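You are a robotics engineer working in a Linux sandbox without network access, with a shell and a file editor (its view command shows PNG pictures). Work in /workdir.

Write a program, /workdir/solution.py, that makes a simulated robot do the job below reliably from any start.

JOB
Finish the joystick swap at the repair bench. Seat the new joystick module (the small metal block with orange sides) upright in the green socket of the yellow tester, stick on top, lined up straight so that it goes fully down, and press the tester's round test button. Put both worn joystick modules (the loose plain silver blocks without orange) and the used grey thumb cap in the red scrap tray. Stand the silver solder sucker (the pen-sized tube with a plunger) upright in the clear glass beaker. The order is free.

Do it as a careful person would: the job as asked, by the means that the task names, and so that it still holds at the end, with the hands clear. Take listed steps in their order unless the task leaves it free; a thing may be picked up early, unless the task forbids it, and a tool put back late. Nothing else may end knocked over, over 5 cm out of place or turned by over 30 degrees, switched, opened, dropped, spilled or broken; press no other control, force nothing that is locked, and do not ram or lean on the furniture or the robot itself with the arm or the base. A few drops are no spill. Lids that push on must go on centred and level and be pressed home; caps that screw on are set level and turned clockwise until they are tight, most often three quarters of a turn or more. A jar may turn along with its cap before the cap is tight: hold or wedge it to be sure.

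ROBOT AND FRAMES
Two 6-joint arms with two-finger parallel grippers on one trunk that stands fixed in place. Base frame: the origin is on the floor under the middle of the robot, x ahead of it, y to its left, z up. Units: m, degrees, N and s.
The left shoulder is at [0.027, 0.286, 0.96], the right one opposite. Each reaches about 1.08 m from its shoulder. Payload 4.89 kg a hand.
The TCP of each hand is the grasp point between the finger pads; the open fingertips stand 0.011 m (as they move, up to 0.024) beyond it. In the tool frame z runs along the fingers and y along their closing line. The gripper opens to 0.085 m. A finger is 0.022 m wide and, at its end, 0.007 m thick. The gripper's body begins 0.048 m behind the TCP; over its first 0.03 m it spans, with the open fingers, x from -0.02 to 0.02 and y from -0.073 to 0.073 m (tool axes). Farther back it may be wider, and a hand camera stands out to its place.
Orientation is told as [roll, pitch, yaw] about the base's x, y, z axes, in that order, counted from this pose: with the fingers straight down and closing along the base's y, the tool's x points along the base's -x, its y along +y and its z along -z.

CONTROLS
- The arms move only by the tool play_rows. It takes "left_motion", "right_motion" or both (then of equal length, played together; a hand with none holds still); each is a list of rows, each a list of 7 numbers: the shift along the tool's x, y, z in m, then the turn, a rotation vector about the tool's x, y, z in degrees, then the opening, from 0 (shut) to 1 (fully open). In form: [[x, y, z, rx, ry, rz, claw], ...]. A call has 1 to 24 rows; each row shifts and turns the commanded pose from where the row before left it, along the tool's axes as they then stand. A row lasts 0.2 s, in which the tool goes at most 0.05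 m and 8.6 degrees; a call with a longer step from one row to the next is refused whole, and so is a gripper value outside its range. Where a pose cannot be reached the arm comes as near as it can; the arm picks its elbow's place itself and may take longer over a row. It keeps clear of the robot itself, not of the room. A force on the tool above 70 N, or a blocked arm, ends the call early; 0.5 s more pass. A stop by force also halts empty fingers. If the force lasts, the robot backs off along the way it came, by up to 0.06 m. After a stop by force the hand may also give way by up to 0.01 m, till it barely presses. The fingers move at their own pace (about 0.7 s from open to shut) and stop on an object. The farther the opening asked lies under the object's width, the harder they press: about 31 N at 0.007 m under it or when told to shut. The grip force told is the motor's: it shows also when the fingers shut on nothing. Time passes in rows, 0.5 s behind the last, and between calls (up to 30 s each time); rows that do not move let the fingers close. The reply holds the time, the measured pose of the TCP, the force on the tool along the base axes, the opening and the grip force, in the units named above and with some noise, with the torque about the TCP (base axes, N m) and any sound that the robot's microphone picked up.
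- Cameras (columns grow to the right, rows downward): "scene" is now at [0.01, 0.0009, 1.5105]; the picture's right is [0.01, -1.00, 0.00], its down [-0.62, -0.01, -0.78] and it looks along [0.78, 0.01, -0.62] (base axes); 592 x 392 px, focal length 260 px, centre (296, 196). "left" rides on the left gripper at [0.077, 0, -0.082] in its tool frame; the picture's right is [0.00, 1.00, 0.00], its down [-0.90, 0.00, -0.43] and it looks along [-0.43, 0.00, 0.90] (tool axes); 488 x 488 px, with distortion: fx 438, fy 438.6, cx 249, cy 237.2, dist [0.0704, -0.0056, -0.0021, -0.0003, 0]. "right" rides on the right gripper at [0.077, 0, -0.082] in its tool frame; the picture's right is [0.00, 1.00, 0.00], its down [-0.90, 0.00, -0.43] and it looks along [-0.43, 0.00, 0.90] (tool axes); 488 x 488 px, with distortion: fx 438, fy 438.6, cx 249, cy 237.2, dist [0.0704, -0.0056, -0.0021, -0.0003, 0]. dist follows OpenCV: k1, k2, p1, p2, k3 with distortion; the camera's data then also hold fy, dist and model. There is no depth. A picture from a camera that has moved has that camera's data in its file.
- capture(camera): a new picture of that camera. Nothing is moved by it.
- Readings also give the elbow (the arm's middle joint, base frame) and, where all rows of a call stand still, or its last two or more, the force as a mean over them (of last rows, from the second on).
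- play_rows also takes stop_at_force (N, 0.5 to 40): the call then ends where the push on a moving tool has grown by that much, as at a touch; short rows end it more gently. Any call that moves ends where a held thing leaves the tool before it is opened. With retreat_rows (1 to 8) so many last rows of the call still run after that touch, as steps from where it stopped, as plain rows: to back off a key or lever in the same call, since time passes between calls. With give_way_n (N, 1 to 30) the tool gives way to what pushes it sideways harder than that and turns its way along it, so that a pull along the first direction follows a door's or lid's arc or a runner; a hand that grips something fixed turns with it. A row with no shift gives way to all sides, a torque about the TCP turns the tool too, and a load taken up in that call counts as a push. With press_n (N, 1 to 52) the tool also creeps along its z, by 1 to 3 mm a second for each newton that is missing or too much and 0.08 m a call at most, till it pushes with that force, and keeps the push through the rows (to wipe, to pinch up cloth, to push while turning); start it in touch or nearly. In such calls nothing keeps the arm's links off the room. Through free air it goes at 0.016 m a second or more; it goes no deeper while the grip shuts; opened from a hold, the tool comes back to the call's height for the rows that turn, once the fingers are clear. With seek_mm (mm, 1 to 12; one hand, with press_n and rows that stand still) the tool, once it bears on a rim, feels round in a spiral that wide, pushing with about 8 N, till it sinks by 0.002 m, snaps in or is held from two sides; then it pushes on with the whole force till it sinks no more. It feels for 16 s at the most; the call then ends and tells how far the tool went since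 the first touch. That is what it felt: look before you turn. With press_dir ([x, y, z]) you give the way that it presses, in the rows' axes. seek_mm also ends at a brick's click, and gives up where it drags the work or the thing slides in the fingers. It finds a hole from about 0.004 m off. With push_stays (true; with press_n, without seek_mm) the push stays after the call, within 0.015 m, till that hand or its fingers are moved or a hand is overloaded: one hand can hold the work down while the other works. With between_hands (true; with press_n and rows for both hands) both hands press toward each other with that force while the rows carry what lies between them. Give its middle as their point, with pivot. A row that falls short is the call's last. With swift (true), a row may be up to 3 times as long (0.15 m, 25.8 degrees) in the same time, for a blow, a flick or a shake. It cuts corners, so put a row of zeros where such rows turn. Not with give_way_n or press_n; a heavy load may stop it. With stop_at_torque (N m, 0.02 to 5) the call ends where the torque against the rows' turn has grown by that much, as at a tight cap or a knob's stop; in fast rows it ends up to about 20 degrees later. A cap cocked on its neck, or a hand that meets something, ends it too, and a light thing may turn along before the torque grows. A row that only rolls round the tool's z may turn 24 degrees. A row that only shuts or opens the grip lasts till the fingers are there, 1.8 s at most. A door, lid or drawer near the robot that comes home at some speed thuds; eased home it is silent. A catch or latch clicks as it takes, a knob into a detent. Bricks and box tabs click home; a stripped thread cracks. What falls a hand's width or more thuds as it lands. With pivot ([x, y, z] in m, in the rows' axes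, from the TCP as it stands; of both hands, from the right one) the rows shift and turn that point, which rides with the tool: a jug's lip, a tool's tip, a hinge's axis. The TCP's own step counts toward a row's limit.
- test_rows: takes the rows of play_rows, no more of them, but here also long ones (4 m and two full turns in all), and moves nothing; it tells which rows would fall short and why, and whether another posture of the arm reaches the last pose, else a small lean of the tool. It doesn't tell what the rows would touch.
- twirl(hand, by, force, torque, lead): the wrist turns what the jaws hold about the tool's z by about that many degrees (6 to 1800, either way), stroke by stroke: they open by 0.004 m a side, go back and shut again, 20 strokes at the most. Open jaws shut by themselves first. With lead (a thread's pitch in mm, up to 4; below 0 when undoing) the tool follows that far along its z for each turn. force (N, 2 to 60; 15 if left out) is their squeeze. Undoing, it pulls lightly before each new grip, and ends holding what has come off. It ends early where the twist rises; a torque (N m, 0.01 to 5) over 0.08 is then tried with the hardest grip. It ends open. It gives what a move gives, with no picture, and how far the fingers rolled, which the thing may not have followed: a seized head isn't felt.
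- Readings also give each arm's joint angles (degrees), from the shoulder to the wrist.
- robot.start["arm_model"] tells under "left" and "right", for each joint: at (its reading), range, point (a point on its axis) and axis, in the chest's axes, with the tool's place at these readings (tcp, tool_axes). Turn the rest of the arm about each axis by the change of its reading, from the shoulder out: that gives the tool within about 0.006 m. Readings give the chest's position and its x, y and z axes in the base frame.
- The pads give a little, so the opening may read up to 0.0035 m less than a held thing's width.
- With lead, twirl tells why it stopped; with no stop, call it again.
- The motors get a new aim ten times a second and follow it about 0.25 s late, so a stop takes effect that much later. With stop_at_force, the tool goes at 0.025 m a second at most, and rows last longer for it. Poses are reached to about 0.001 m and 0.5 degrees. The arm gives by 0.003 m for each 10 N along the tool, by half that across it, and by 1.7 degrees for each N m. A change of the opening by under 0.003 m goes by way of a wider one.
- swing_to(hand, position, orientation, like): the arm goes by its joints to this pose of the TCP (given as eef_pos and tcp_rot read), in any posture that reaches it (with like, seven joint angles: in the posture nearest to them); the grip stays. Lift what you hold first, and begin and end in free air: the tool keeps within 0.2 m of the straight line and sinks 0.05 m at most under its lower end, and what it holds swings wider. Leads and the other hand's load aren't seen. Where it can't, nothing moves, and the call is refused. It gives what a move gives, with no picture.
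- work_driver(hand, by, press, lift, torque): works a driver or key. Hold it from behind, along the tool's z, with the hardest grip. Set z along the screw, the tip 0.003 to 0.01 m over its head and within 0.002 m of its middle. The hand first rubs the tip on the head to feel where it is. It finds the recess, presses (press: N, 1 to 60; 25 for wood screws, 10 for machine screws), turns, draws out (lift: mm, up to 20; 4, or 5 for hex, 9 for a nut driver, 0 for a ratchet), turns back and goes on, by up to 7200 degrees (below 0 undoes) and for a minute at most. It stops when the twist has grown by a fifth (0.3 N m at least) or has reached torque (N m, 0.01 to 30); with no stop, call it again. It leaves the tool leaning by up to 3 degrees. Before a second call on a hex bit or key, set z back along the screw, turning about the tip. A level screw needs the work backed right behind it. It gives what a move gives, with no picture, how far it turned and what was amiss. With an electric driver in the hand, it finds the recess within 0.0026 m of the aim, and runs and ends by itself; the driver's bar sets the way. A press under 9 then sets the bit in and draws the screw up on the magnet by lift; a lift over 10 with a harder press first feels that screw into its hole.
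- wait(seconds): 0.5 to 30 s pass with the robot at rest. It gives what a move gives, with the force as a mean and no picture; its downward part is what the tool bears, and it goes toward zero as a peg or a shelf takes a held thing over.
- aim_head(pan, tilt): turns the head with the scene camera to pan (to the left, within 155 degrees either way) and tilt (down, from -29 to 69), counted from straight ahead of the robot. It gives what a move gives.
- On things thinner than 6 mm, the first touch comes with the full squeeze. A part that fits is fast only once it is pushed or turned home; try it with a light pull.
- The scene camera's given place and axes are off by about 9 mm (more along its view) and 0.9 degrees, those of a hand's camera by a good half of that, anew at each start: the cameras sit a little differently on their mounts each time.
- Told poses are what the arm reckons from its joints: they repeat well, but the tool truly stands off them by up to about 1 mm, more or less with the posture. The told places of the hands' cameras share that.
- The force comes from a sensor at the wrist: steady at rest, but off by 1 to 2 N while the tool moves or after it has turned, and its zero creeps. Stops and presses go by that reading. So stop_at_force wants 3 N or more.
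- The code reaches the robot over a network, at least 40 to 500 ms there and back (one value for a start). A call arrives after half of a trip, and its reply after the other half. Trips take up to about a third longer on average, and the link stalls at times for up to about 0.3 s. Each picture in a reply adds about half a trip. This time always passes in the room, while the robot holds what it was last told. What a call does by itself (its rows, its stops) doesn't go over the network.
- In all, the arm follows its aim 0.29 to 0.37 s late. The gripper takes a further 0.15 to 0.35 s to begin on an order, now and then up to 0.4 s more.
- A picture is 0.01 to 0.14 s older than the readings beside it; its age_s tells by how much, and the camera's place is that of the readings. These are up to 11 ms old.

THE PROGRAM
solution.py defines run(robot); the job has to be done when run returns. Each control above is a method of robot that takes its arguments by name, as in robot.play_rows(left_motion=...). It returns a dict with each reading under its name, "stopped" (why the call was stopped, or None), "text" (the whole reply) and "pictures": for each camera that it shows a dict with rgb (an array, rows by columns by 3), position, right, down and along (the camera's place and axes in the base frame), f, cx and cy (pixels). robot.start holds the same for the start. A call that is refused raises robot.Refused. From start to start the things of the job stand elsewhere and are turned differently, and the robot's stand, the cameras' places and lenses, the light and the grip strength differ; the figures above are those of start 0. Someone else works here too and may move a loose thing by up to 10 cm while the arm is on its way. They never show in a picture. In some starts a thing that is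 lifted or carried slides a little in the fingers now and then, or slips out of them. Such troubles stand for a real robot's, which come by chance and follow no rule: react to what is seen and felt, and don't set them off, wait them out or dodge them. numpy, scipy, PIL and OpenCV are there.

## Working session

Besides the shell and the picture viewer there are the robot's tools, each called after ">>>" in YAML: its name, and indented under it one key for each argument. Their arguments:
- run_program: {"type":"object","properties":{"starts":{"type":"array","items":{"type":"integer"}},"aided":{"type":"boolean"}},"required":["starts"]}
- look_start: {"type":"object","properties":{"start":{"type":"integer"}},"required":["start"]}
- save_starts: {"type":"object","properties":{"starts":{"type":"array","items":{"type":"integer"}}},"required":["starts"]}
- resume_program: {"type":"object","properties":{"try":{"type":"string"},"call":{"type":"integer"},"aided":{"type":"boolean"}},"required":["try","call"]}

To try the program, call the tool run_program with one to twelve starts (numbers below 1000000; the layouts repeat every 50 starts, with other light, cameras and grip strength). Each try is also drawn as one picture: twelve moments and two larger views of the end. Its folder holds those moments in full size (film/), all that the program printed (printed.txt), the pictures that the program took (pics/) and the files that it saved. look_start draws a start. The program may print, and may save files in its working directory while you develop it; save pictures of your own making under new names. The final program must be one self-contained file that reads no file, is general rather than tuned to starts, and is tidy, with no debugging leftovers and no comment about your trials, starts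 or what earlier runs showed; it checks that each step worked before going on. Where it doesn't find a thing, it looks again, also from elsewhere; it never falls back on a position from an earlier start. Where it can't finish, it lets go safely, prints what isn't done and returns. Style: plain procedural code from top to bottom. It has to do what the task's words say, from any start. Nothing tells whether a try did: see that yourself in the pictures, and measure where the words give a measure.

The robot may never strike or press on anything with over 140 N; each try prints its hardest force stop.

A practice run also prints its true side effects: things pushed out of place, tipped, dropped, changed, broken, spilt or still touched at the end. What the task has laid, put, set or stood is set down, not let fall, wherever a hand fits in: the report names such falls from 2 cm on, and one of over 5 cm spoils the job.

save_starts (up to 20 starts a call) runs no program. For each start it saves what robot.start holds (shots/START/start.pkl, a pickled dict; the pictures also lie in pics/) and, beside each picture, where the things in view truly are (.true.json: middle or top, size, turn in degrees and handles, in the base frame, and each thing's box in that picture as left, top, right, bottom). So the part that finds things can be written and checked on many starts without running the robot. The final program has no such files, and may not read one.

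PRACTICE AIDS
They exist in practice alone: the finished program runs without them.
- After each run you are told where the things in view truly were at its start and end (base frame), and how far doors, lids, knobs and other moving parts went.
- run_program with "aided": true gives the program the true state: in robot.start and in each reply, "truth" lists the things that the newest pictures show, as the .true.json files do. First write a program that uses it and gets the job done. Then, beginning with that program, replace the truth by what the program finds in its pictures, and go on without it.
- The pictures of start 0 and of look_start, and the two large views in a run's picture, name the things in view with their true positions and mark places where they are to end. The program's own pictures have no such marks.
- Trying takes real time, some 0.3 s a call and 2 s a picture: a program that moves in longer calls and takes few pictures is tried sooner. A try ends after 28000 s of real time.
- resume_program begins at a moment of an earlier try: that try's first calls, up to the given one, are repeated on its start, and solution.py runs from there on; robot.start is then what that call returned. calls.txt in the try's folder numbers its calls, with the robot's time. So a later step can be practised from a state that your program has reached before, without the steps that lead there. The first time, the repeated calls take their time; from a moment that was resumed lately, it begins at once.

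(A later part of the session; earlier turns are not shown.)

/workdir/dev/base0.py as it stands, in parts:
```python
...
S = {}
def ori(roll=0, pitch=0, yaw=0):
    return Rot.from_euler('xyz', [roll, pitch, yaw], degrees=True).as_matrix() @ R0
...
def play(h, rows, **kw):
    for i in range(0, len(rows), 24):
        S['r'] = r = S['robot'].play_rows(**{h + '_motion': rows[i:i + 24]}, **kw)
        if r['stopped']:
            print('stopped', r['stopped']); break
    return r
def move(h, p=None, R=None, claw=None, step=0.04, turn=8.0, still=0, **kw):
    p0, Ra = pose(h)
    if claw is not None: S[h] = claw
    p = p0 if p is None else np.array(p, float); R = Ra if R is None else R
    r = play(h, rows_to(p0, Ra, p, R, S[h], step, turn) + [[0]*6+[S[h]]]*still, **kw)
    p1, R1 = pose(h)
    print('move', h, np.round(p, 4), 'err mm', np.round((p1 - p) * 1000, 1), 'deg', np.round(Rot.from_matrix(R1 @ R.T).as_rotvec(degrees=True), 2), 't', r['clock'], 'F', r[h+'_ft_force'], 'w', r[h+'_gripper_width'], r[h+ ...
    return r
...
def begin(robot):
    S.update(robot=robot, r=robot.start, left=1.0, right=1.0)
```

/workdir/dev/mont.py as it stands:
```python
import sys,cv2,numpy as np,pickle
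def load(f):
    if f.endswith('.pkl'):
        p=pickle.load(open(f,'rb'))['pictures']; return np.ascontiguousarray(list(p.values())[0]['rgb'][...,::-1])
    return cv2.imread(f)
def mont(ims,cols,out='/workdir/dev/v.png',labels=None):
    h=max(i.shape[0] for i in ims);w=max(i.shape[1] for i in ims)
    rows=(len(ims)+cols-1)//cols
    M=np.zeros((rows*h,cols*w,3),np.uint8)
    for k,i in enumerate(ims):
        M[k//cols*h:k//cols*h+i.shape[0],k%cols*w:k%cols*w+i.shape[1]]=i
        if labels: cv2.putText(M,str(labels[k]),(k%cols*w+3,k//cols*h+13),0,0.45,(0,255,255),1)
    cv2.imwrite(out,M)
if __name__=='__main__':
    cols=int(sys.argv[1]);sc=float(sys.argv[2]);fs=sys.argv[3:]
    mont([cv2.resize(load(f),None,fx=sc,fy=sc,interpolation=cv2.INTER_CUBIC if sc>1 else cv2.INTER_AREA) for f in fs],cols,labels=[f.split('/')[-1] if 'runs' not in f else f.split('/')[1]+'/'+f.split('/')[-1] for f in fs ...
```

```bash
cd /workdir; cat runs/006*/printed.txt | cut -c1-260 | head -75
```

```text
move right [ 0.35 -0.5   1.2 ] err mm [ 0.2  0.7 -0.2] deg [ 0.2 -0.1  0. ] t 2.4 F [0.3, -0.2, 0.1] w 0.0851 0.0 q [-41.9, -29.1, 0.0, 102.7, 73.5, 89.8, -41.9] []
move left [0.4345 0.1895 1.    ] err mm [-0.1  0.2  0.7] deg [-0.   0.1  0. ] t 4.7 F [0.3, -0.2, 0.4] w 0.0851 0.1 q [13.8, -6.4, 0.0, 117.3, 110.8, 89.9, 13.8] []
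move left [0.6026 0.13   1.0231] err mm [-0.3 -0.3 -0.3] deg [ 0.09 -0.3  -0.14] t 6.5 F [0.3, -0.7, 0.6] w 0.0851 0.0 q [13.4, 30.0, 0.0, 66.5, 72.4, 84.6, 12.1] []
move left [0.6023 0.1297 1.    ] err mm [-0.3  0.7 -0.3] deg [0.  0.1 0. ] t 7.9 F [0.6, -0.4, 0.1] w 0.0851 0.1 q [13.3, 30.4, 0.0, 69.2, 75.5, 84.5, 12.1] []
move left [0.5606 0.13   0.9784] err mm [-0.3  0.3  0.6] deg [-0.1  0.1  0. ] t 9.5 F [0.5, 0.4, 0.7] w 0.0851 0.1 q [16.6, 13.8, 0.0, 98.9, 112.6, 89.8, 16.6] []
move left [0.5603 0.1303 1.    ] err mm [ 0.2  0.  -0.6] deg [-0.  -0.1 -0.1] t 10.9 F [0.2, -0.2, 0.1] w 0.0851 0.0 q [16.6, 12.8, 0.0, 97.1, 109.8, 89.9, 16.6] []
move left [0.561  0.1144 0.9964] err mm [ 0.4 -0.6  0.7] deg [0.05 0.09 0.2 ] t 13.3 F [-1.9, 2.4, 2.0] w 0.0851 0.0 q [18.2, 14.1, 0.0, 95.7, 109.8, 90.0, 78.4] []
move left [0.5614 0.1138 1.    ] err mm [ 0.3  0.  -0.4] deg [-0.05 -0.09 -0.1 ] t 14.7 F [-1.5, 2.0, 1.6] w 0.0851 0.0 q [18.2, 14.0, 0.0, 95.5, 109.4, 90.0, 78.3] []
move left [0.5747 0.1219 0.9784] err mm [-0.4  0.4 -0.6] deg [-0.15  0.26  0.3 ] t 17.1 F [-3.3, 3.7, 3.7] w 0.0851 0.1 q [16.9, 16.0, 0.0, 96.3, 112.0, 89.8, 137.3] []
move left [0.5743 0.1223 1.    ] err mm [0.  0.3 0. ] deg [-0.04 -0.14 -0.1 ] t 18.4 F [-2.9, 3.5, 3.0] w 0.0851 0.0 q [16.9, 14.8, 0.0, 94.3, 109.0, 89.8, 137.2] []
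move left [0.5535 0.1587 0.9731] err mm [0.1 0.2 0.4] deg [ 0.13 -0.03 -0.06] t 20.1 F [-3.5, 3.4, 2.4] w 0.0851 0.0 q [5.0, 4.4, 0.0, 119.2, 138.5, 69.8, 127.6] []
move left [0.5536 0.1589 1.    ] err mm [-0.6 -0.5 -0.7] deg [ 0.13 -0.03  0.04] t 21.4 F [-3.3, 3.1, 2.1] w 0.0851 0.0 q [5.1, 2.3, 0.0, 116.9, 134.2, 70.0, 127.7] []
move left [0.5355 0.13   0.9726] err mm [ 0.7 -0.1  0.9] deg [ 0.19  0.3  -0.25] t 25.5 F [-0.5, 0.2, 0.7] w 0.0851 0.0 q [19.7, 7.2, 0.0, 113.2, 134.2, 95.1, 18.9] []
move left [0.5362 0.1299 1.    ] err mm [-0.3 -0.3 -0.3] deg [-0.  -0.2  0.1] t 26.8 F [-0.3, 0.5, 0.2] w 0.0851 0.0 q [19.7, 5.3, 0.0, 111.0, 130.3, 95.1, 18.9] []
move left [0.561  0.1456 0.9964] err mm [-0.   0.3  0.4] deg [-0.41  0.11 -0.  ] t 29.3 F [1.7, -2.1, -1.4] w 0.0851 0.0 q [14.9, 11.9, 0.0, 98.6, 110.4, 89.6, -45.1] []
move left [0.561  0.1459 1.    ] err mm [ 0.1 -0.2  0. ] deg [0.  0.  0.1] t 30.6 F [2.0, -2.2, -0.8] w 0.0851 0.1 q [14.9, 11.8, 0.0, 98.3, 110.0, 89.6, -44.9] []
move left [0.5747 0.1381 0.9784] err mm [ 0.1  0.1 -0.7] deg [ 0.05  0.09 -0.1 ] t 33.0 F [3.1, -4.0, -2.3] w 0.0851 0.1 q [15.5, 14.9, 0.0, 97.7, 112.6, 90.1, -104.6] []
move left [0.5748 0.1382 1.    ] err mm [-0.4  0.2  0.4] deg [ 0.04 -0.14  0.1 ] t 34.4 F [3.3, -4.0, -3.0] w 0.0851 0.1 q [15.5, 13.8, 0.0, 95.6, 109.4, 90.0, -104.5] []
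move left [0.5569 0.1224 1.0752] err mm [-0.2 -0.3 -0.4] deg [0.08 0.05 0.03] t 36.2 F [4.4, -4.5, -2.9] w 0.0851 0.1 q [24.4, 6.8, 0.0, 98.0, 116.7, 106.2, -127.4] []
move left [0.5567 0.1221 1.    ] err mm [ 0.3 -0.3  0.4] deg [0. 0. 0.] t 37.7 F [3.9, -4.6, -2.5] w 0.0851 0.0 q [24.4, 10.5, 0.0, 105.3, 127.7, 106.2, -127.3] []
move left [0.557  0.1218 1.0004] err mm [-0.3  0.5  0.4] deg [ 0.07 -0.07  0.  ] t 39.4 F [3.3, -3.8, -3.2] w 0.0851 0.1 q [17.6, 12.8, 0.0, 96.9, 109.8, 90.1, -115.4] []
move left [0.4965 0.0705 0.9413] err mm [ 0.1 -0.3 -0.7] deg [ 0.15 -0.14 -0.1 ] t 40.9 F [3.3, -3.8, -2.7] w 0.0851 0.0 q [24.9, 13.7, 0.0, 105.4, 119.1, 90.2, -108.1] []
move left [0.4966 0.0702 1.    ] err mm [-0.2  0.4  0. ] deg [-0.14 -0.   -0.  ] t 42.4 F [3.5, -3.9, -3.4] w 0.0851 0.0 q [24.9, 10.2, 0.0, 100.2, 110.5, 90.1, -108.2] []
move left [0.4964 0.0706 1.    ] err mm [ 0.4 -0.4  1.2] deg [-0.06 -0.07 -0.04] t 44.1 F [4.4, -3.9, -2.6] w 0.0851 0.1 q [35.3, 11.9, 0.0, 102.4, 118.0, 114.8, -98.4] []
move left [0.4731 0.0454 0.9041] err mm [ 0.   1.  -0.5] deg [ 0.15 -0.14  0.  ] t 45.5 F [4.1, -4.6, -2.6] w 0.0851 0.0 q [38.9, 19.3, 0.0, 108.8, 130.0, 115.1, -94.5] []
move left [0.4731 0.0464 1.    ] err mm [ 0.1 -0.6  0.2] deg [-0.21  0.07 -0.04] t 47.3 F [4.0, -4.2, -2.8] w 0.0851 0.0 q [38.9, 12.3, 0.0, 101.6, 116.0, 115.0, -94.6] []
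move left [0.4732 0.0458 1.0002] err mm [ 0.2  0.1 -0.3] deg [0.2  0.22 0.4 ] t 50.5 F [2.4, -2.5, -1.3] w 0.0851 0.0 q [30.5, 24.2, 0.0, 78.6, 78.0, 95.2, -11.0] []
move left [0.5206 0.0471 0.9041] err mm [ 0.4  0.2 -0.2] deg [ 0.27  0.29 -0.2 ] t 52.0 F [2.1, -2.5, -1.0] w 0.0851 0.1 q [28.5, 33.0, 0.0, 79.9, 88.2, 96.2, -13.3] []
move left [0.521  0.0473 1.    ] err mm [-1.3 -0.4  0.3] deg [-0.21 -0.22  0.  ] t 53.7 F [1.8, -2.6, -1.0] w 0.0851 0.1 q [28.6, 28.8, 0.0, 71.7, 76.2, 96.2, -13.3] []
move left [0.5197 0.0469 1.0003] err mm [ 0.8  0.9 -0.1] deg [ 0.07  0.07 -0.2 ] t 55.8 F [1.0, -0.8, -1.5] w 0.0851 0.0 q [23.0, 7.1, 0.0, 111.2, 137.0, 83.3, -19.1] []
move left [0.4754 0.0892 0.9362] err mm [-0.4 -0.7 -0.1] deg [-0.14 -0.01  0.17] t 57.2 F [0.8, -0.5, -1.1] w 0.0851 0.0 q [20.4, 4.5, 0.0, 125.6, 148.8, 82.4, -21.2] []
move left [0.475  0.0885 1.    ] err mm [ 0.2  0.2 -0.5] deg [0. 0. 0.] t 58.8 F [0.8, -1.1, -1.2] w 0.0851 0.0 q [20.4, -1.3, 0.0, 120.3, 137.6, 82.4, -21.2] []
move left [0.4752 0.0887 0.9995] err mm [ 0.1 -0.9  0.7] deg [ 0.09 -0.34  0.13] t 62.0 F [-1.5, 2.0, 1.7] w 0.0851 0.1 q [33.1, 7.7, 0.0, 106.5, 118.0, 110.0, 79.6] []
move left [0.4768 0.0494 0.9362] err mm [-0.7  0.6 -0.1] deg [ 0.13  0.14 -0.33] t 63.2 F [-0.9, 2.4, 1.8] w 0.0851 0.1 q [36.3, 15.5, 0.0, 106.8, 124.7, 109.8, 82.6] []
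move left [0.4761 0.05   1.    ] err mm [ 0.2  0.  -0.3] deg [-0.21  0.07 -0.03] t 64.8 F [-1.7, 2.0, 1.8] w 0.0851 0.1 q [36.2, 11.4, 0.0, 101.7, 115.5, 109.7, 82.4] []
move left [0.4763 0.05   0.9997] err mm [0.2 0.1 0.4] deg [-0.06 -0.21  0.1 ] t 66.3 F [-1.3, 1.7, 1.4] w 0.0851 0.0 q [27.7, 9.8, 0.0, 100.6, 110.6, 90.1, 74.9] []
move left [0.4955 0.0695 0.9413] err mm [-0.3  0.1 -0.1] deg [-0.08  0.35  0.2 ] t 67.5 F [-1.2, 1.5, 1.9] w 0.0851 0.2 q [24.9, 13.6, 0.0, 105.2, 118.5, 89.8, 72.0] []
move left [0.4952 0.0696 1.    ] err mm [-0.2  0.  -0.6] deg [ 0.07 -0.07  0.  ] t 69.0 F [-1.7, 1.5, 1.7] w 0.0851 0.1 q [24.9, 10.2, 0.0, 100.1, 110.1, 89.8, 72.1] []
move left [0.495  0.0696 0.9994] err mm [0.  0.  0.2] deg [-0.07 -0.07 -0.  ] t 72.3 F [-3.1, 3.9, 3.1] w 0.0851 0.1 q [24.9, 10.1, 0.0, 100.3, 110.5, 89.9, 161.9] []
move left [0.4965 0.0695 0.9413] err mm [ 0.2 -0.   0.5] deg [-0.07  0.07 -0.1 ] t 73.5 F [-3.8, 3.9, 3.2] w 0.0851 0.0 q [24.9, 13.6, 0.0, 105.2, 118.8, 89.9, 161.8] []
move left [0.5 0.2 1. ] err mm [-0.5 -0.5 -0.5] deg [ 0.1 -0.2 -0.3] t 78.3 F [0.7, -0.3, -0.3] w 0.0851 0.0 q [10.9, 1.1, 0.0, 110.4, 111.7, 90.2, 10.6] []
move left [0.5   0.3   0.885] err mm [-0.5 -0.1  0.2] deg [-0.1  0.1  0.3] t 80.0 F [0.1, -0.3, 0.1] w 0.0851 0.1 q [-1.9, 5.2, 0.0, 125.5, 130.6, 89.9, -1.6] []
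move left [0.5   0.3   0.885] err mm [0.8 0.  0.2] deg [ 0.   0.  -0.3] t 81.0 F [-0.1, -0.4, 0.3] w 0.0851 0.0 q [-1.8, 5.4, 0.0, 125.4, 130.7, 90.0, -2.1] []
move left [0.5   0.3   0.885] err mm [-0.3  1.   0.1] deg [0.  0.  0.3] t 82.0 F [-0.5, -0.2, 0.0] w 0.0851 0.1 q [-2.0, 5.2, 0.0, 125.6, 130.8, 90.0, -1.7] []
move left [0.5   0.3   0.885] err mm [-0.3 -0.2  0.1] deg [ 0.   0.  -0.3] t 83.1 F [0.2, 0.1, 0.2] w 0.0851 0.1 q [-1.8, 5.2, 0.0, 125.5, 130.7, 90.0, -2.1] []
[0.4997, 0.2998, 0.8851] [0.0, 0.0, -0.2]
[0.4997, 0.2998, 0.8851] [0.0, 0.0, -0.2]
[0.4997, 0.2998, 0.8851] [0.0, 0.0, -0.2]
[0.4997, 0.2998, 0.8851] [0.0, 0.0, -0.2]
[0.4997, 0.2998, 0.8851] [0.0, 0.0, -0.2]
[0.4997, 0.2998, 0.8851] [0.0, 0.0, -0.2]
[0.4997, 0.2998, 0.8851] [0.0, 0.0, -0.2]
[0.4997, 0.2998, 0.8851] [0.0, 0.0, -0.2]
[0.4997, 0.2998, 0.8851] [0.0, 0.0, -0.2]
[0.4997, 0.2998, 0.8851] [0.0, 0.0, -0.2]
[0.4997, 0.2998, 0.8851] [0.0, 0.0, -0.2]
move left [0.5   0.3   0.885] err mm [-0.3 -0.2  0.1] deg [ 0.   0.  -0.2] t 96.7 F [0.3, -0.6, 0.2] w 0.0851 0.0 q [-1.8, 5.2, 0.0, 125.5, 130.7, 90.0, -2.1] []
stopped stopped in row 15 (left hand): the force on the tool changed by as much as was asked; the commanded pose now lies on the row's line, as far along as the tool got
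move left [0.5   0.3   0.855] err mm [-0.3  0.   5.7] deg [-0.   0.1  0.3] t 100.4 F [-0.1, 0.6, 0.8] w 0.0851 0.2 q [-1.8, 8.0, 0.0, 127.1, 135.1, 90.0, -1.6] []
clock: 100.4
left_eef_pos: [0.4997, 0.3, 0.8607]
left_tcp_rot: [0.0, 0.1, 0.3]
left_ft_force: [-0.1, 0.6, 0.8]
left_ft_torque: [-0.1, -0.02, 0.0]
left_gripper_width: 0.0851
left_grip_force: 0.2
left_joint angles: [-1.8, 8.0, 0.0, 127.1, 135.1, 90.0, -1.6]
left_elbow: [0.1199, 0.4151, 1.3811]
right_e
touch 1.0 [0.4998, 0.3, 0.8608] [-0.3, 0.3, 0.4] 0.0851
move left [0.5   0.3   0.885] err mm [ 0.  -0.2  0.3] deg [0.  0.  0.2] t 102.6 F [-0.1, 0.4, 0.1] w 0.0851 0.1 q [-1.8, 5.3, 0.0, 125.5, 130.7, 90.0, -1.6] []
move left [0.5   0.3   0.885] err mm [ 0.1 -0.2  0.1] deg [ 0.   0.1 -0.2] t 104.6 F [-0.4, 0.3, 0.0] w 0.0511 0.0 q [-1.8, 5.3, 0.0, 125.5, 130.7, 90.0, -2.1] []
stopped stopped in row 10 (left hand): the force on the tool changed by as much as was asked; the commanded pose now lies on the row's line, as far along as the tool got
move left [0.5   0.3   0.855] err mm [ 0.7 -0.1 15.9] deg [ 0.   0.1 -0.2] t 107.3 F [0.5, 0.1, 1.2] w 0.0511 0.1 q [-1.8, 7.0, 0.0, 126.4, 133.3, 90.0, -2.1] []
clock: 107.3
```

```bash
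cd /workdir; grep -E "^touch|^\{" runs/006*/printed.txt | cut -c1-420; cd runs/006_start0;  python3 ../../dev/mont.py 3 1.3 hand0.pkl hand1.pkl hand2.pkl; cp ../../dev/v.png ../../dev/v1.png; python3 - <<'E'
import sys; sys.path.insert(0,'/workdir/dev')
from mont import *
ims=[cv2.resize(load(f'mod{k}.pkl')[195:305,200:310],None,fx=4,fy=4,interpolation=cv2.INTER_CUBIC) for k in range(7)]
ims.append(cv2.resize(load('../005_start0/new_obl3.pkl')[300:410,210:320],None,fx=4,fy=4,interpolation=cv2.INTER_CUBIC))
mont(ims,4)
E
```

```text
touch 1.0 [0.4998, 0.3, 0.8608] [-0.3, 0.3, 0.4] 0.0851
touch 0.6 [0.5007, 0.2999, 0.8709] [0.3, 0.1, 0.2] 0.0511
touch 0.45 [0.5008, 0.2998, 0.8727] [0.2, 0.0, 0.7] 0.0383
touch 0.3 [0.5007, 0.2997, 0.874] [-0.3, 0.5, 0.8] 0.0252
touch 0.18 [0.5007, 0.3006, 0.8743] [0.6, -0.3, 0.7] 0.0151
touch 0.0 [0.5004, 0.3006, 0.8739] [0.5, 0.0, 0.3] 0.0
{'stopped': None, 'text': 'right hand would fall short: row 1 (row 1: the arm would meet the other arm; short by 0.601 m and 0.0 degrees; no clear posture reaches the last pose from here)', 'right hand would fall short': 'row 1 (row 1: the arm would meet the other arm; short by 0.601 m and 0.0 degrees; no clear posture reaches the last pose from here)', 'truth': [{'name': 'new joystick module', 'centre': [0.496, 0.07
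{'stopped': None, 'text': 'every row is in reach', 'every row is in reach': '', 'truth': [{'name': 'new joystick module', 'centre': [0.496, 0.07, 0.861], 'size': [0.021, 0.016, 0.022], 'yaw': 137.0, 'tilt': 0, 'foot_top_z': [0.85, 0.872]}, {'name': 'tester socket', 'top': [0.57, 0.158, 0.878], 'size': [0.022, 0.017], 'yaw': -90.0}, {'name': 'drift tester test button', 'centre': [0.548, 0.098, 0.88], 'handles': [[0.54
```

View /workdir/dev/v1.png

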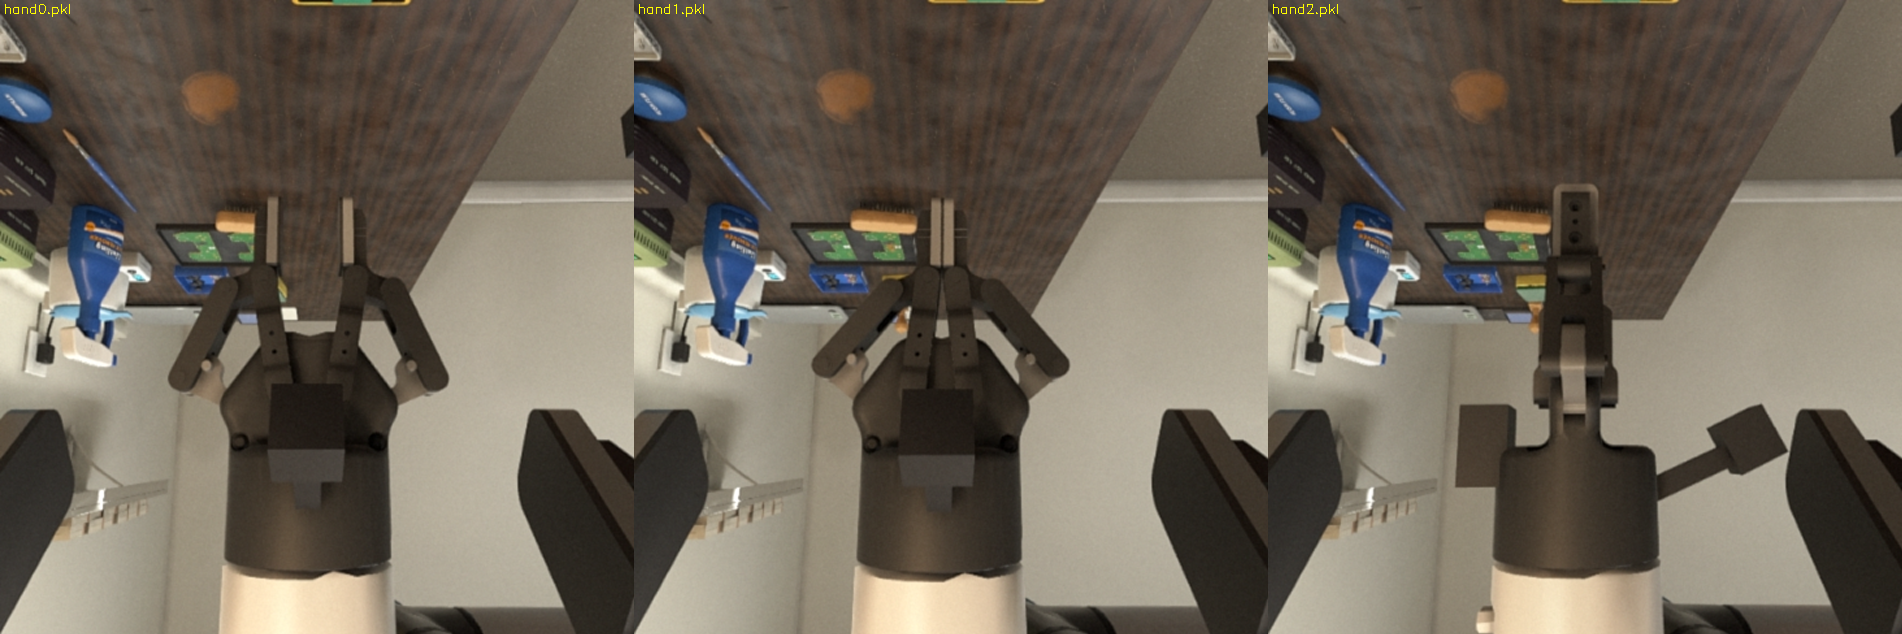

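View /workdir/dev/v.png

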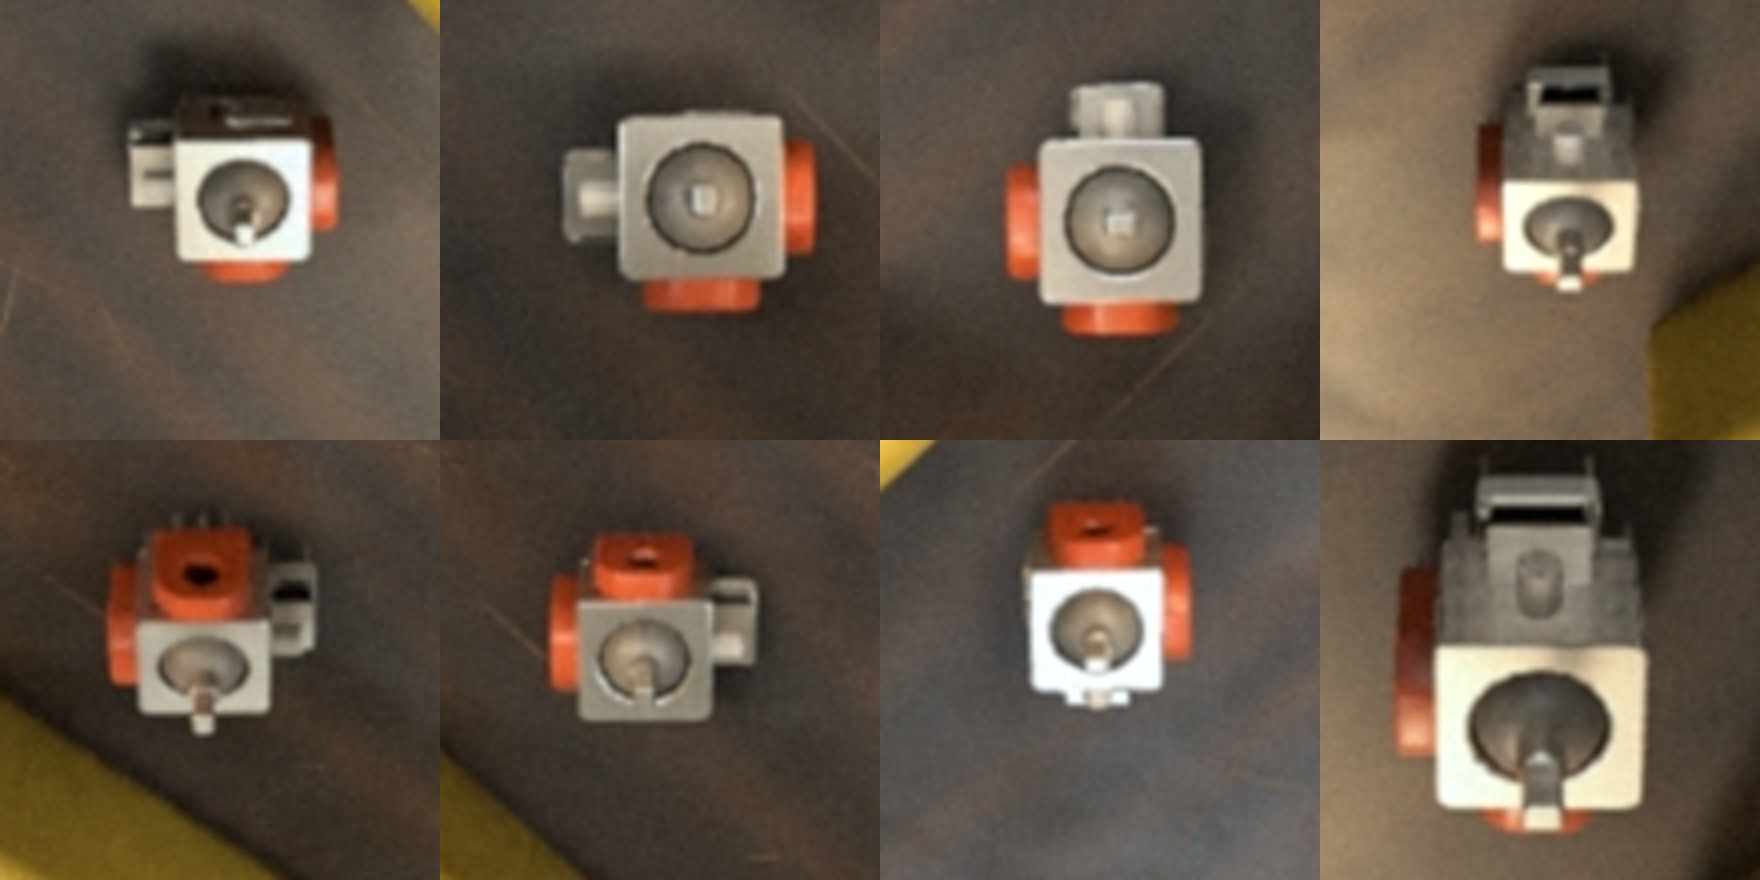

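```bash
cd /workdir; cat dev/base0.py > solution.py; cat >> solution.py <<'E'
def run(robot):
    begin(robot)
    move('left', [0.55, 0.15, 0.95], ori())
    def seq(name, rows, n):
        p0 = np.array(S['r']['left_eef_pos']); out = []
        for i in range(n):
            r = play('left', rows)
            out.append('%.1f,%.1f,%.1f/%.1f,%.1f,%.1f' % (*((np.array(r['left_eef_pos']) - p0) * 1000), *r['left_tcp_rot']))
        print(name, '  '.join(out))
    seq('x+.2', [[-0.0002, 0, 0, 0, 0, 0, 1]], 10)
    seq('x-.2', [[0.0002, 0, 0, 0, 0, 0, 1]], 12)
    seq('x+.5', [[-0.0005, 0, 0, 0, 0, 0, 1]], 8)
    seq('y+.2', [[0, 0.0002, 0, 0, 0, 0, 1]], 12)
    seq('y-.5', [[0, -0.0005, 0, 0, 0, 0, 1]], 8)
    seq('y+1', [[0, 0.001, 0, 0, 0, 0, 1]], 4)
    seq('y-1slow', [[0, -0.0002, 0, 0, 0, 0, 1]] * 5, 4)
    seq('yaw+.1', [[0, 0, 0, 0, 0, -0.1, 1]], 8)
    seq('yaw-.3', [[0, 0, 0, 0, 0, 0.3, 1]], 6)
    seq('z-1 y+.2', [[0, 0.0002, 0.001, 0, 0, 0, 1]], 8)
    seq('z-1 y-.2 x+.2', [[-0.0002, -0.0002, 0.001, 0, 0, 0, 1]], 8)
    seq('z-1', [[0, 0, 0.001, 0, 0, 0, 1]], 4)
E
```

```text
(no output)
```

>>> run_program:
  starts: [0]
  aided: true

```text
start 0: the program ran to its end; ended at 103 s after 93 calls; force stops 0; side effects: none; picture: runs/007_start0/film.png
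truly, at the start (base frame, m): new joystick module middle [0.496, 0.07, 0.861], turned 137.0 degrees; tester socket top [0.57, 0.158, 0.878], turned -90.0 degrees; drift tester test button middle [0.548, 0.098, 0.88], slid to -0.0 (shut 0.0, open 0.002); worn joystick module middle [0.912, -0.149, 0.866], turned -114.0 degrees; scrap tray top [0.5, -0.095, 0.852], turned 85.0 degrees; worn joystick module middle [0.718, -0.082, 0.857], turned -90.0 degrees; used thumb cap middle [0.64, -0.065, 0.859], turned 18.0 degrees; solder sucker middle [0.858, -0.183, 0.865], turned -82.0 degrees; water beaker middle [0.428, -0.209, 0.897], turned -10.0 degrees; scrap tray middle [0.5, -0.095, 0.867], turned 85.0 degrees; stick drift tester middle [0.57, 0.12, 0.867], turned -90.0 degrees
truly, at the end (base frame, m): new joystick module middle [0.496, 0.07, 0.861], turned 137.0 degrees; tester socket top [0.57, 0.158, 0.878], turned -90.0 degrees; drift tester test button middle [0.548, 0.098, 0.88], slid to -0.0 (shut 0.0, open 0.002); worn joystick module middle [0.912, -0.149, 0.866], turned -114.0 degrees; scrap tray top [0.5, -0.095, 0.852], turned 85.0 degrees; worn joystick module middle [0.718, -0.082, 0.857], turned -90.0 degrees; used thumb cap middle [0.64, -0.065, 0.859], turned 18.0 degrees; solder sucker middle [0.858, -0.183, 0.865], turned -82.0 degrees; water beaker middle [0.428, -0.209, 0.897], turned -10.0 degrees; stick drift tester middle [0.57, 0.12, 0.867], turned -90.0 degrees; tweezers middle [0.741, 0.132, 0.853], turned -90.0 degrees; tweezers leg middle [0.746, 0.13, 0.853], turned to -0.0 degrees (shut 0.0, open 4.0); pry tool middle [0.766, 0.145, 0.852], turned -94.0 degrees; scrap tray middle [0.5, -0.095, 0.867], turned 85.0 degrees; controller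 front shell middle [0.839, -0.012, 0.871], turned -90.0 degrees; screw tray middle [0.874, 0.252, 0.854], turned -90.0 degrees
truly, parts that move: drift tester test button slides from 0 (shut) to 2 (open) mm: -0 at the start, -0 to -0 on the way, -0 at the end; tweezers leg turns from 0 (shut) to 4 (open) degrees: -0 at the start, -0 to -0 on the way, -0 at the end
,0.0  0.8,-0.5,0.4/-0.1,0.0,0.0  0.8,-0.5,0.4/-0.1,0.0,0.0  1.5,-0.6,0.0/-0.1,0.0,0.0  1.8,-0.5,0.0/-0.1,0.0,0.0  1.8,-0.5,0.0/-0.1,0.0,0.0  1.8,-0.5,0.0/-0.1,0.0,0.0  1.8,-0.5,0.0/-0.1,0.0,0.0
x-.2 0.0,0.0,0.0/-0.1,0.0,0.0  0.0,0.0,0.0/-0.1,0.0,0.0  0.0,0.0,0.0/-0.1,0.0,0.0  0.0,0.0,0.0/-0.1,0.0,0.0  0.0,0.0,0.0/-0.1,0.0,0.0  -1.0,-0.1,0.3/-0.1,0.0,0.0  -1.0,0.0,0.3/-0.1,0.0,0.0  -1.0,0.0,0.3/-0.1,0.0,0.0  -1.0,0.0,0.3/-0.1,0.0,0.0  -1.0,0.0,0.3/-0.1,0.0,0.0  -2.0,0.0,0.3/-0.1,0.0,0.0  -2.0,0.0,0.3/-0.1,0.0,0.0
x+.5 0.0,0.1,0.0/-0.1,0.0,0.0  1.0,0.2,-0.1/-0.1,0.0,0.0  1.0,0.1,-0.1/-0.1,0.0,0.0  1.9,0.1,-0.2/-0.1,0.0,0.0  1.9,0.0,-0.2/-0.1,0.0,0.0  3.0,0.2,-0.1/-0.1,0.0,0.0  3.0,0.1,-0.1/-0.1,0.0,0.0  3.9,0.0,0.2/-0.1,0.0,0.0
y+.2 0.0,-0.1,0.0/-0.1,0.0,0.0  0.3,1.1,-0.2/-0.1,0.0,0.0  0.2,1.1,-0.2/-0.1,0.0,0.0  0.2,1.1,-0.2/-0.1,0.0,0.0  0.2,1.1,-0.2/-0.1,0.0,0.0  0.2,1.1,-0.2/-0.1,0.0,0.0  0.1,2.0,-0.4/-0.1,0.0,0.0  0.1,2.0,-0.4/-0.1,0.0,0.0  0.1,2.0,-0.4/-0.1,0.0,0.0  0.1,2.0,-0.4/-0.1,0.0,0.0  0.1,2.0,-0.4/-0.1,0.0,0.0  0.0,2.9,-0.5/-0.1,0.0,0.0
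y-.5 -0.2,-1.0,0.3/-0.1,0.0,0.0  -0.1,-1.0,0.2/-0.1,0.0,0.0  -0.1,-2.0,0.2/-0.1,0.0,0.0  0.0,-1.9,0.1/-0.1,0.0,0.0  -0.1,-2.8,0.4/-0.1,0.0,0.0  0.0,-2.8,0.3/-0.1,0.0,0.0  0.0,-3.8,0.3/-0.1,0.0,0.0  0.0,-3.8,0.3/-0.1,0.0,0.0
y+1 0.2,0.9,-0.1/-0.1,0.0,0.0  0.0,1.7,-0.1/-0.1,0.0,0.0  -0.1,3.1,-0.1/-0.1,0.0,0.0  -0.1,4.1,0.0/-0.1,0.0,0.0
y-1slow -0.1,-1.2,-0.2/-0.1,0.0,0.0  0.0,-2.3,0.1/-0.1,0.0,0.0  -0.1,-3.3,-0.1/-0.1,0.0,0.0  0.1,-4.2,0.1/-0.1,0.0,0.0
yaw+.1 0.0,0.0,0.1/-0.1,0.0,0.0  0.0,0.0,0.1/-0.1,0.0,0.0  0.0,0.0,0.1/-0.1,0.0,0.0  0.0,0.0,0.1/-0.1,0.0,0.5  0.0,0.0,0.1/-0.1,0.0,0.5  0.0,0.0,0.1/-0.1,0.0,0.5  0.0,0.0,0.1/-0.1,0.0,0.5  0.0,0.0,0.1/-0.1,0.0,0.5
yaw-.3 0.0,0.0,0.0/-0.1,0.0,0.5  0.0,0.0,0.0/-0.1,0.0,0.5  -0.1,0.0,0.0/-0.1,0.0,0.0  -0.1,0.0,0.0/-0.1,0.0,-0.5  -0.1,0.0,0.0/-0.1,0.0,-0.5  -0.1,0.0,0.0/-0.1,0.0,-1.0
z-1 y+.2 -0.1,0.0,-1.1/-0.1,0.0,-1.0  0.0,-0.3,-2.2/-0.1,0.0,-1.0  0.0,-0.2,-3.2/-0.1,0.0,-1.0  -0.1,0.8,-4.1/-0.1,0.0,-1.0  -0.1,0.6,-5.3/-0.1,0.0,-1.0  0.0,0.8,-6.2/-0.1,0.0,-1.0  -0.1,0.7,-7.1/-0.1,0.0,-1.0  -0.1,0.9,-8.2/-0.1,0.0,-1.0
z-1 y-.2 x+.2 1.0,-0.2,-1.0/-0.1,0.0,-1.0  0.9,0.0,-2.2/-0.1,0.0,-1.0  1.0,0.0,-3.1/-0.1,0.0,-1.0  1.1,-0.3,-4.1/-0.1,0.0,-1.0  1.1,-0.2,-5.2/-0.1,0.0,-1.0  1.9,-0.9,-6.1/-0.1,0.0,-1.0  1.9,-1.0,-6.9/-0.1,0.0,-1.0  1.6,-1.1,-8.0/-0.1,0.0,-1.0
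z-1 0.0,0.1,-1.0/-0.1,0.0,-1.0  0.1,0.1,-2.1/-0.1,0.0,-1.0  -0.1,0.0,-2.9/-0.1,0.0,-1.0  0.1,0.1,-4.2/-0.1,0.0,-1.0
```

```bash
cd /workdir; cat runs/007*/printed.txt | head -5
```

```text
move left [0.55 0.15 0.95] err mm [-0.6  0.4 -0.1] deg [0.  0.1 0. ] t 2.6 F [-0.4, -0.2, 0.3] w 0.0851 0.0 q [14.9, 13.0, 0.0, 104.7, 117.5, 89.9, 14.9] []
x+.2 0.1,0.2,0.0/-0.1,0.0,0.0  0.1,0.2,0.0/-0.1,0.0,0.0  0.8,-0.6,0.3/-0.1,0.0,0.0  0.8,-0.5,0.4/-0.1,0.0,0.0  0.8,-0.5,0.4/-0.1,0.0,0.0  1.5,-0.6,0.0/-0.1,0.0,0.0  1.8,-0.5,0.0/-0.1,0.0,0.0  1.8,-0.5,0.0/-0.1,0.0,0.0  1.8,-0.5,0.0/-0.1,0.0,0.0  1.8,-0.5,0.0/-0.1,0.0,0.0
x-.2 0.0,0.0,0.0/-0.1,0.0,0.0  0.0,0.0,0.0/-0.1,0.0,0.0  0.0,0.0,0.0/-0.1,0.0,0.0  0.0,0.0,0.0/-0.1,0.0,0.0  0.0,0.0,0.0/-0.1,0.0,0.0  -1.0,-0.1,0.3/-0.1,0.0,0.0  -1.0,0.0,0.3/-0.1,0.0,0.0  -1.0,0.0,0.3/-0.1,0.0,0.0  -1.0,0.0,0.3/-0.1,0.0,0.0  -1.0,0.0,0.3/-0.1,0.0,0.0  -2.0,0.0,0.3/-0.1,0.0,0.0  -2.0,0.0,0.3/-0.1,0.0,0.0
x+.5 0.0,0.1,0.0/-0.1,0.0,0.0  1.0,0.2,-0.1/-0.1,0.0,0.0  1.0,0.1,-0.1/-0.1,0.0,0.0  1.9,0.1,-0.2/-0.1,0.0,0.0  1.9,0.0,-0.2/-0.1,0.0,0.0  3.0,0.2,-0.1/-0.1,0.0,0.0  3.0,0.1,-0.1/-0.1,0.0,0.0  3.9,0.0,0.2/-0.1,0.0,0.0
y+.2 0.0,-0.1,0.0/-0.1,0.0,0.0  0.3,1.1,-0.2/-0.1,0.0,0.0  0.2,1.1,-0.2/-0.1,0.0,0.0  0.2,1.1,-0.2/-0.1,0.0,0.0  0.2,1.1,-0.2/-0.1,0.0,0.0  0.2,1.1,-0.2/-0.1,0.0,0.0  0.1,2.0,-0.4/-0.1,0.0,0.0  0.1,2.0,-0.4/-0.1,0.0,0.0  0.1,2.0,-0.4/-0.1,0.0,0.0  0.1,2.0,-0.4/-0.1,0.0,0.0  0.1,2.0,-0.4/-0.1,0.0,0.0  0.0,2.9,-0.5/-0.1,0.0,0.0
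```

```bash
cd /workdir; cat > dev/vis0.py <<'E'
import numpy as np, cv2, pickle, sys
from scipy.spatial.transform import Rotation as Rot
from scipy.optimize import least_squares
from scipy import ndimage
sys.path.insert(0,'/workdir/dev')
from mont import mont
def loadv(f):
    r=pickle.load(open(f,'rb')); h,p=list(r['pictures'].items())[0]
    p=dict(p); p['hand']=h; p['R']=np.column_stack([p['right'],p['down'],p['along']]); p['truth']=r.get('truth'); p['state']=r.get('state'); return p
def campose(v,m):
    return v['position']+v['R']@m[:3], v['R']@Rot.from_rotvec(m[3:6]).as_matrix()
def project(v,P,m):
    c,R=campose(v,m); q=(P-c)@R
    x=q[...,0]/q[...,2]; y=q[...,1]/q[...,2]; r=x*x+y*y
    k1,k2,p1,p2,k3=v['dist']; fs=1+(m[6] if len(m)>6 else 0); k1=k1+(m[7] if len(m)>7 else 0)
    g=1+r*(k1+r*(k2+r*k3))
    return np.stack([v['cx']+fs*v['f']*(x*g+2*p1*x*y+p2*(r+2*x*x)), v['cy']+fs*v['fy']*(y*g+p1*(r+2*y*y)+2*p2*x*y)],-1)
def ortho(v,m,c,half,res,yaw=0):
    a=np.arange(-half[0],half[0]+res/2,res); b=np.arange(-half[1],half[1]+res/2,res)
    X,Y=np.meshgrid(a,b); cs,sn=np.cos(yaw),np.sin(yaw)
    P=np.stack([c[0]+cs*X-sn*Y,c[1]+sn*X+cs*Y,0*X+c[2]],-1)
    return cv2.remap(v['rgb'],project(v,P,m).astype(np.float32),None,cv2.INTER_CUBIC)
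E
cat > dev/c1.py <<'E'
from vis0 import *
V=[loadv(f'/workdir/runs/006_start0/cal{k}.pkl') for k in range(9)]
m=np.zeros(6)
mont([ortho(v,m,[.57,.12,.878],(.075,.055),.00025,-np.pi/2)[::-1,:,::-1] for v in V],3)
E
cd dev; python3 c1.py
```

```text
(no output)
```

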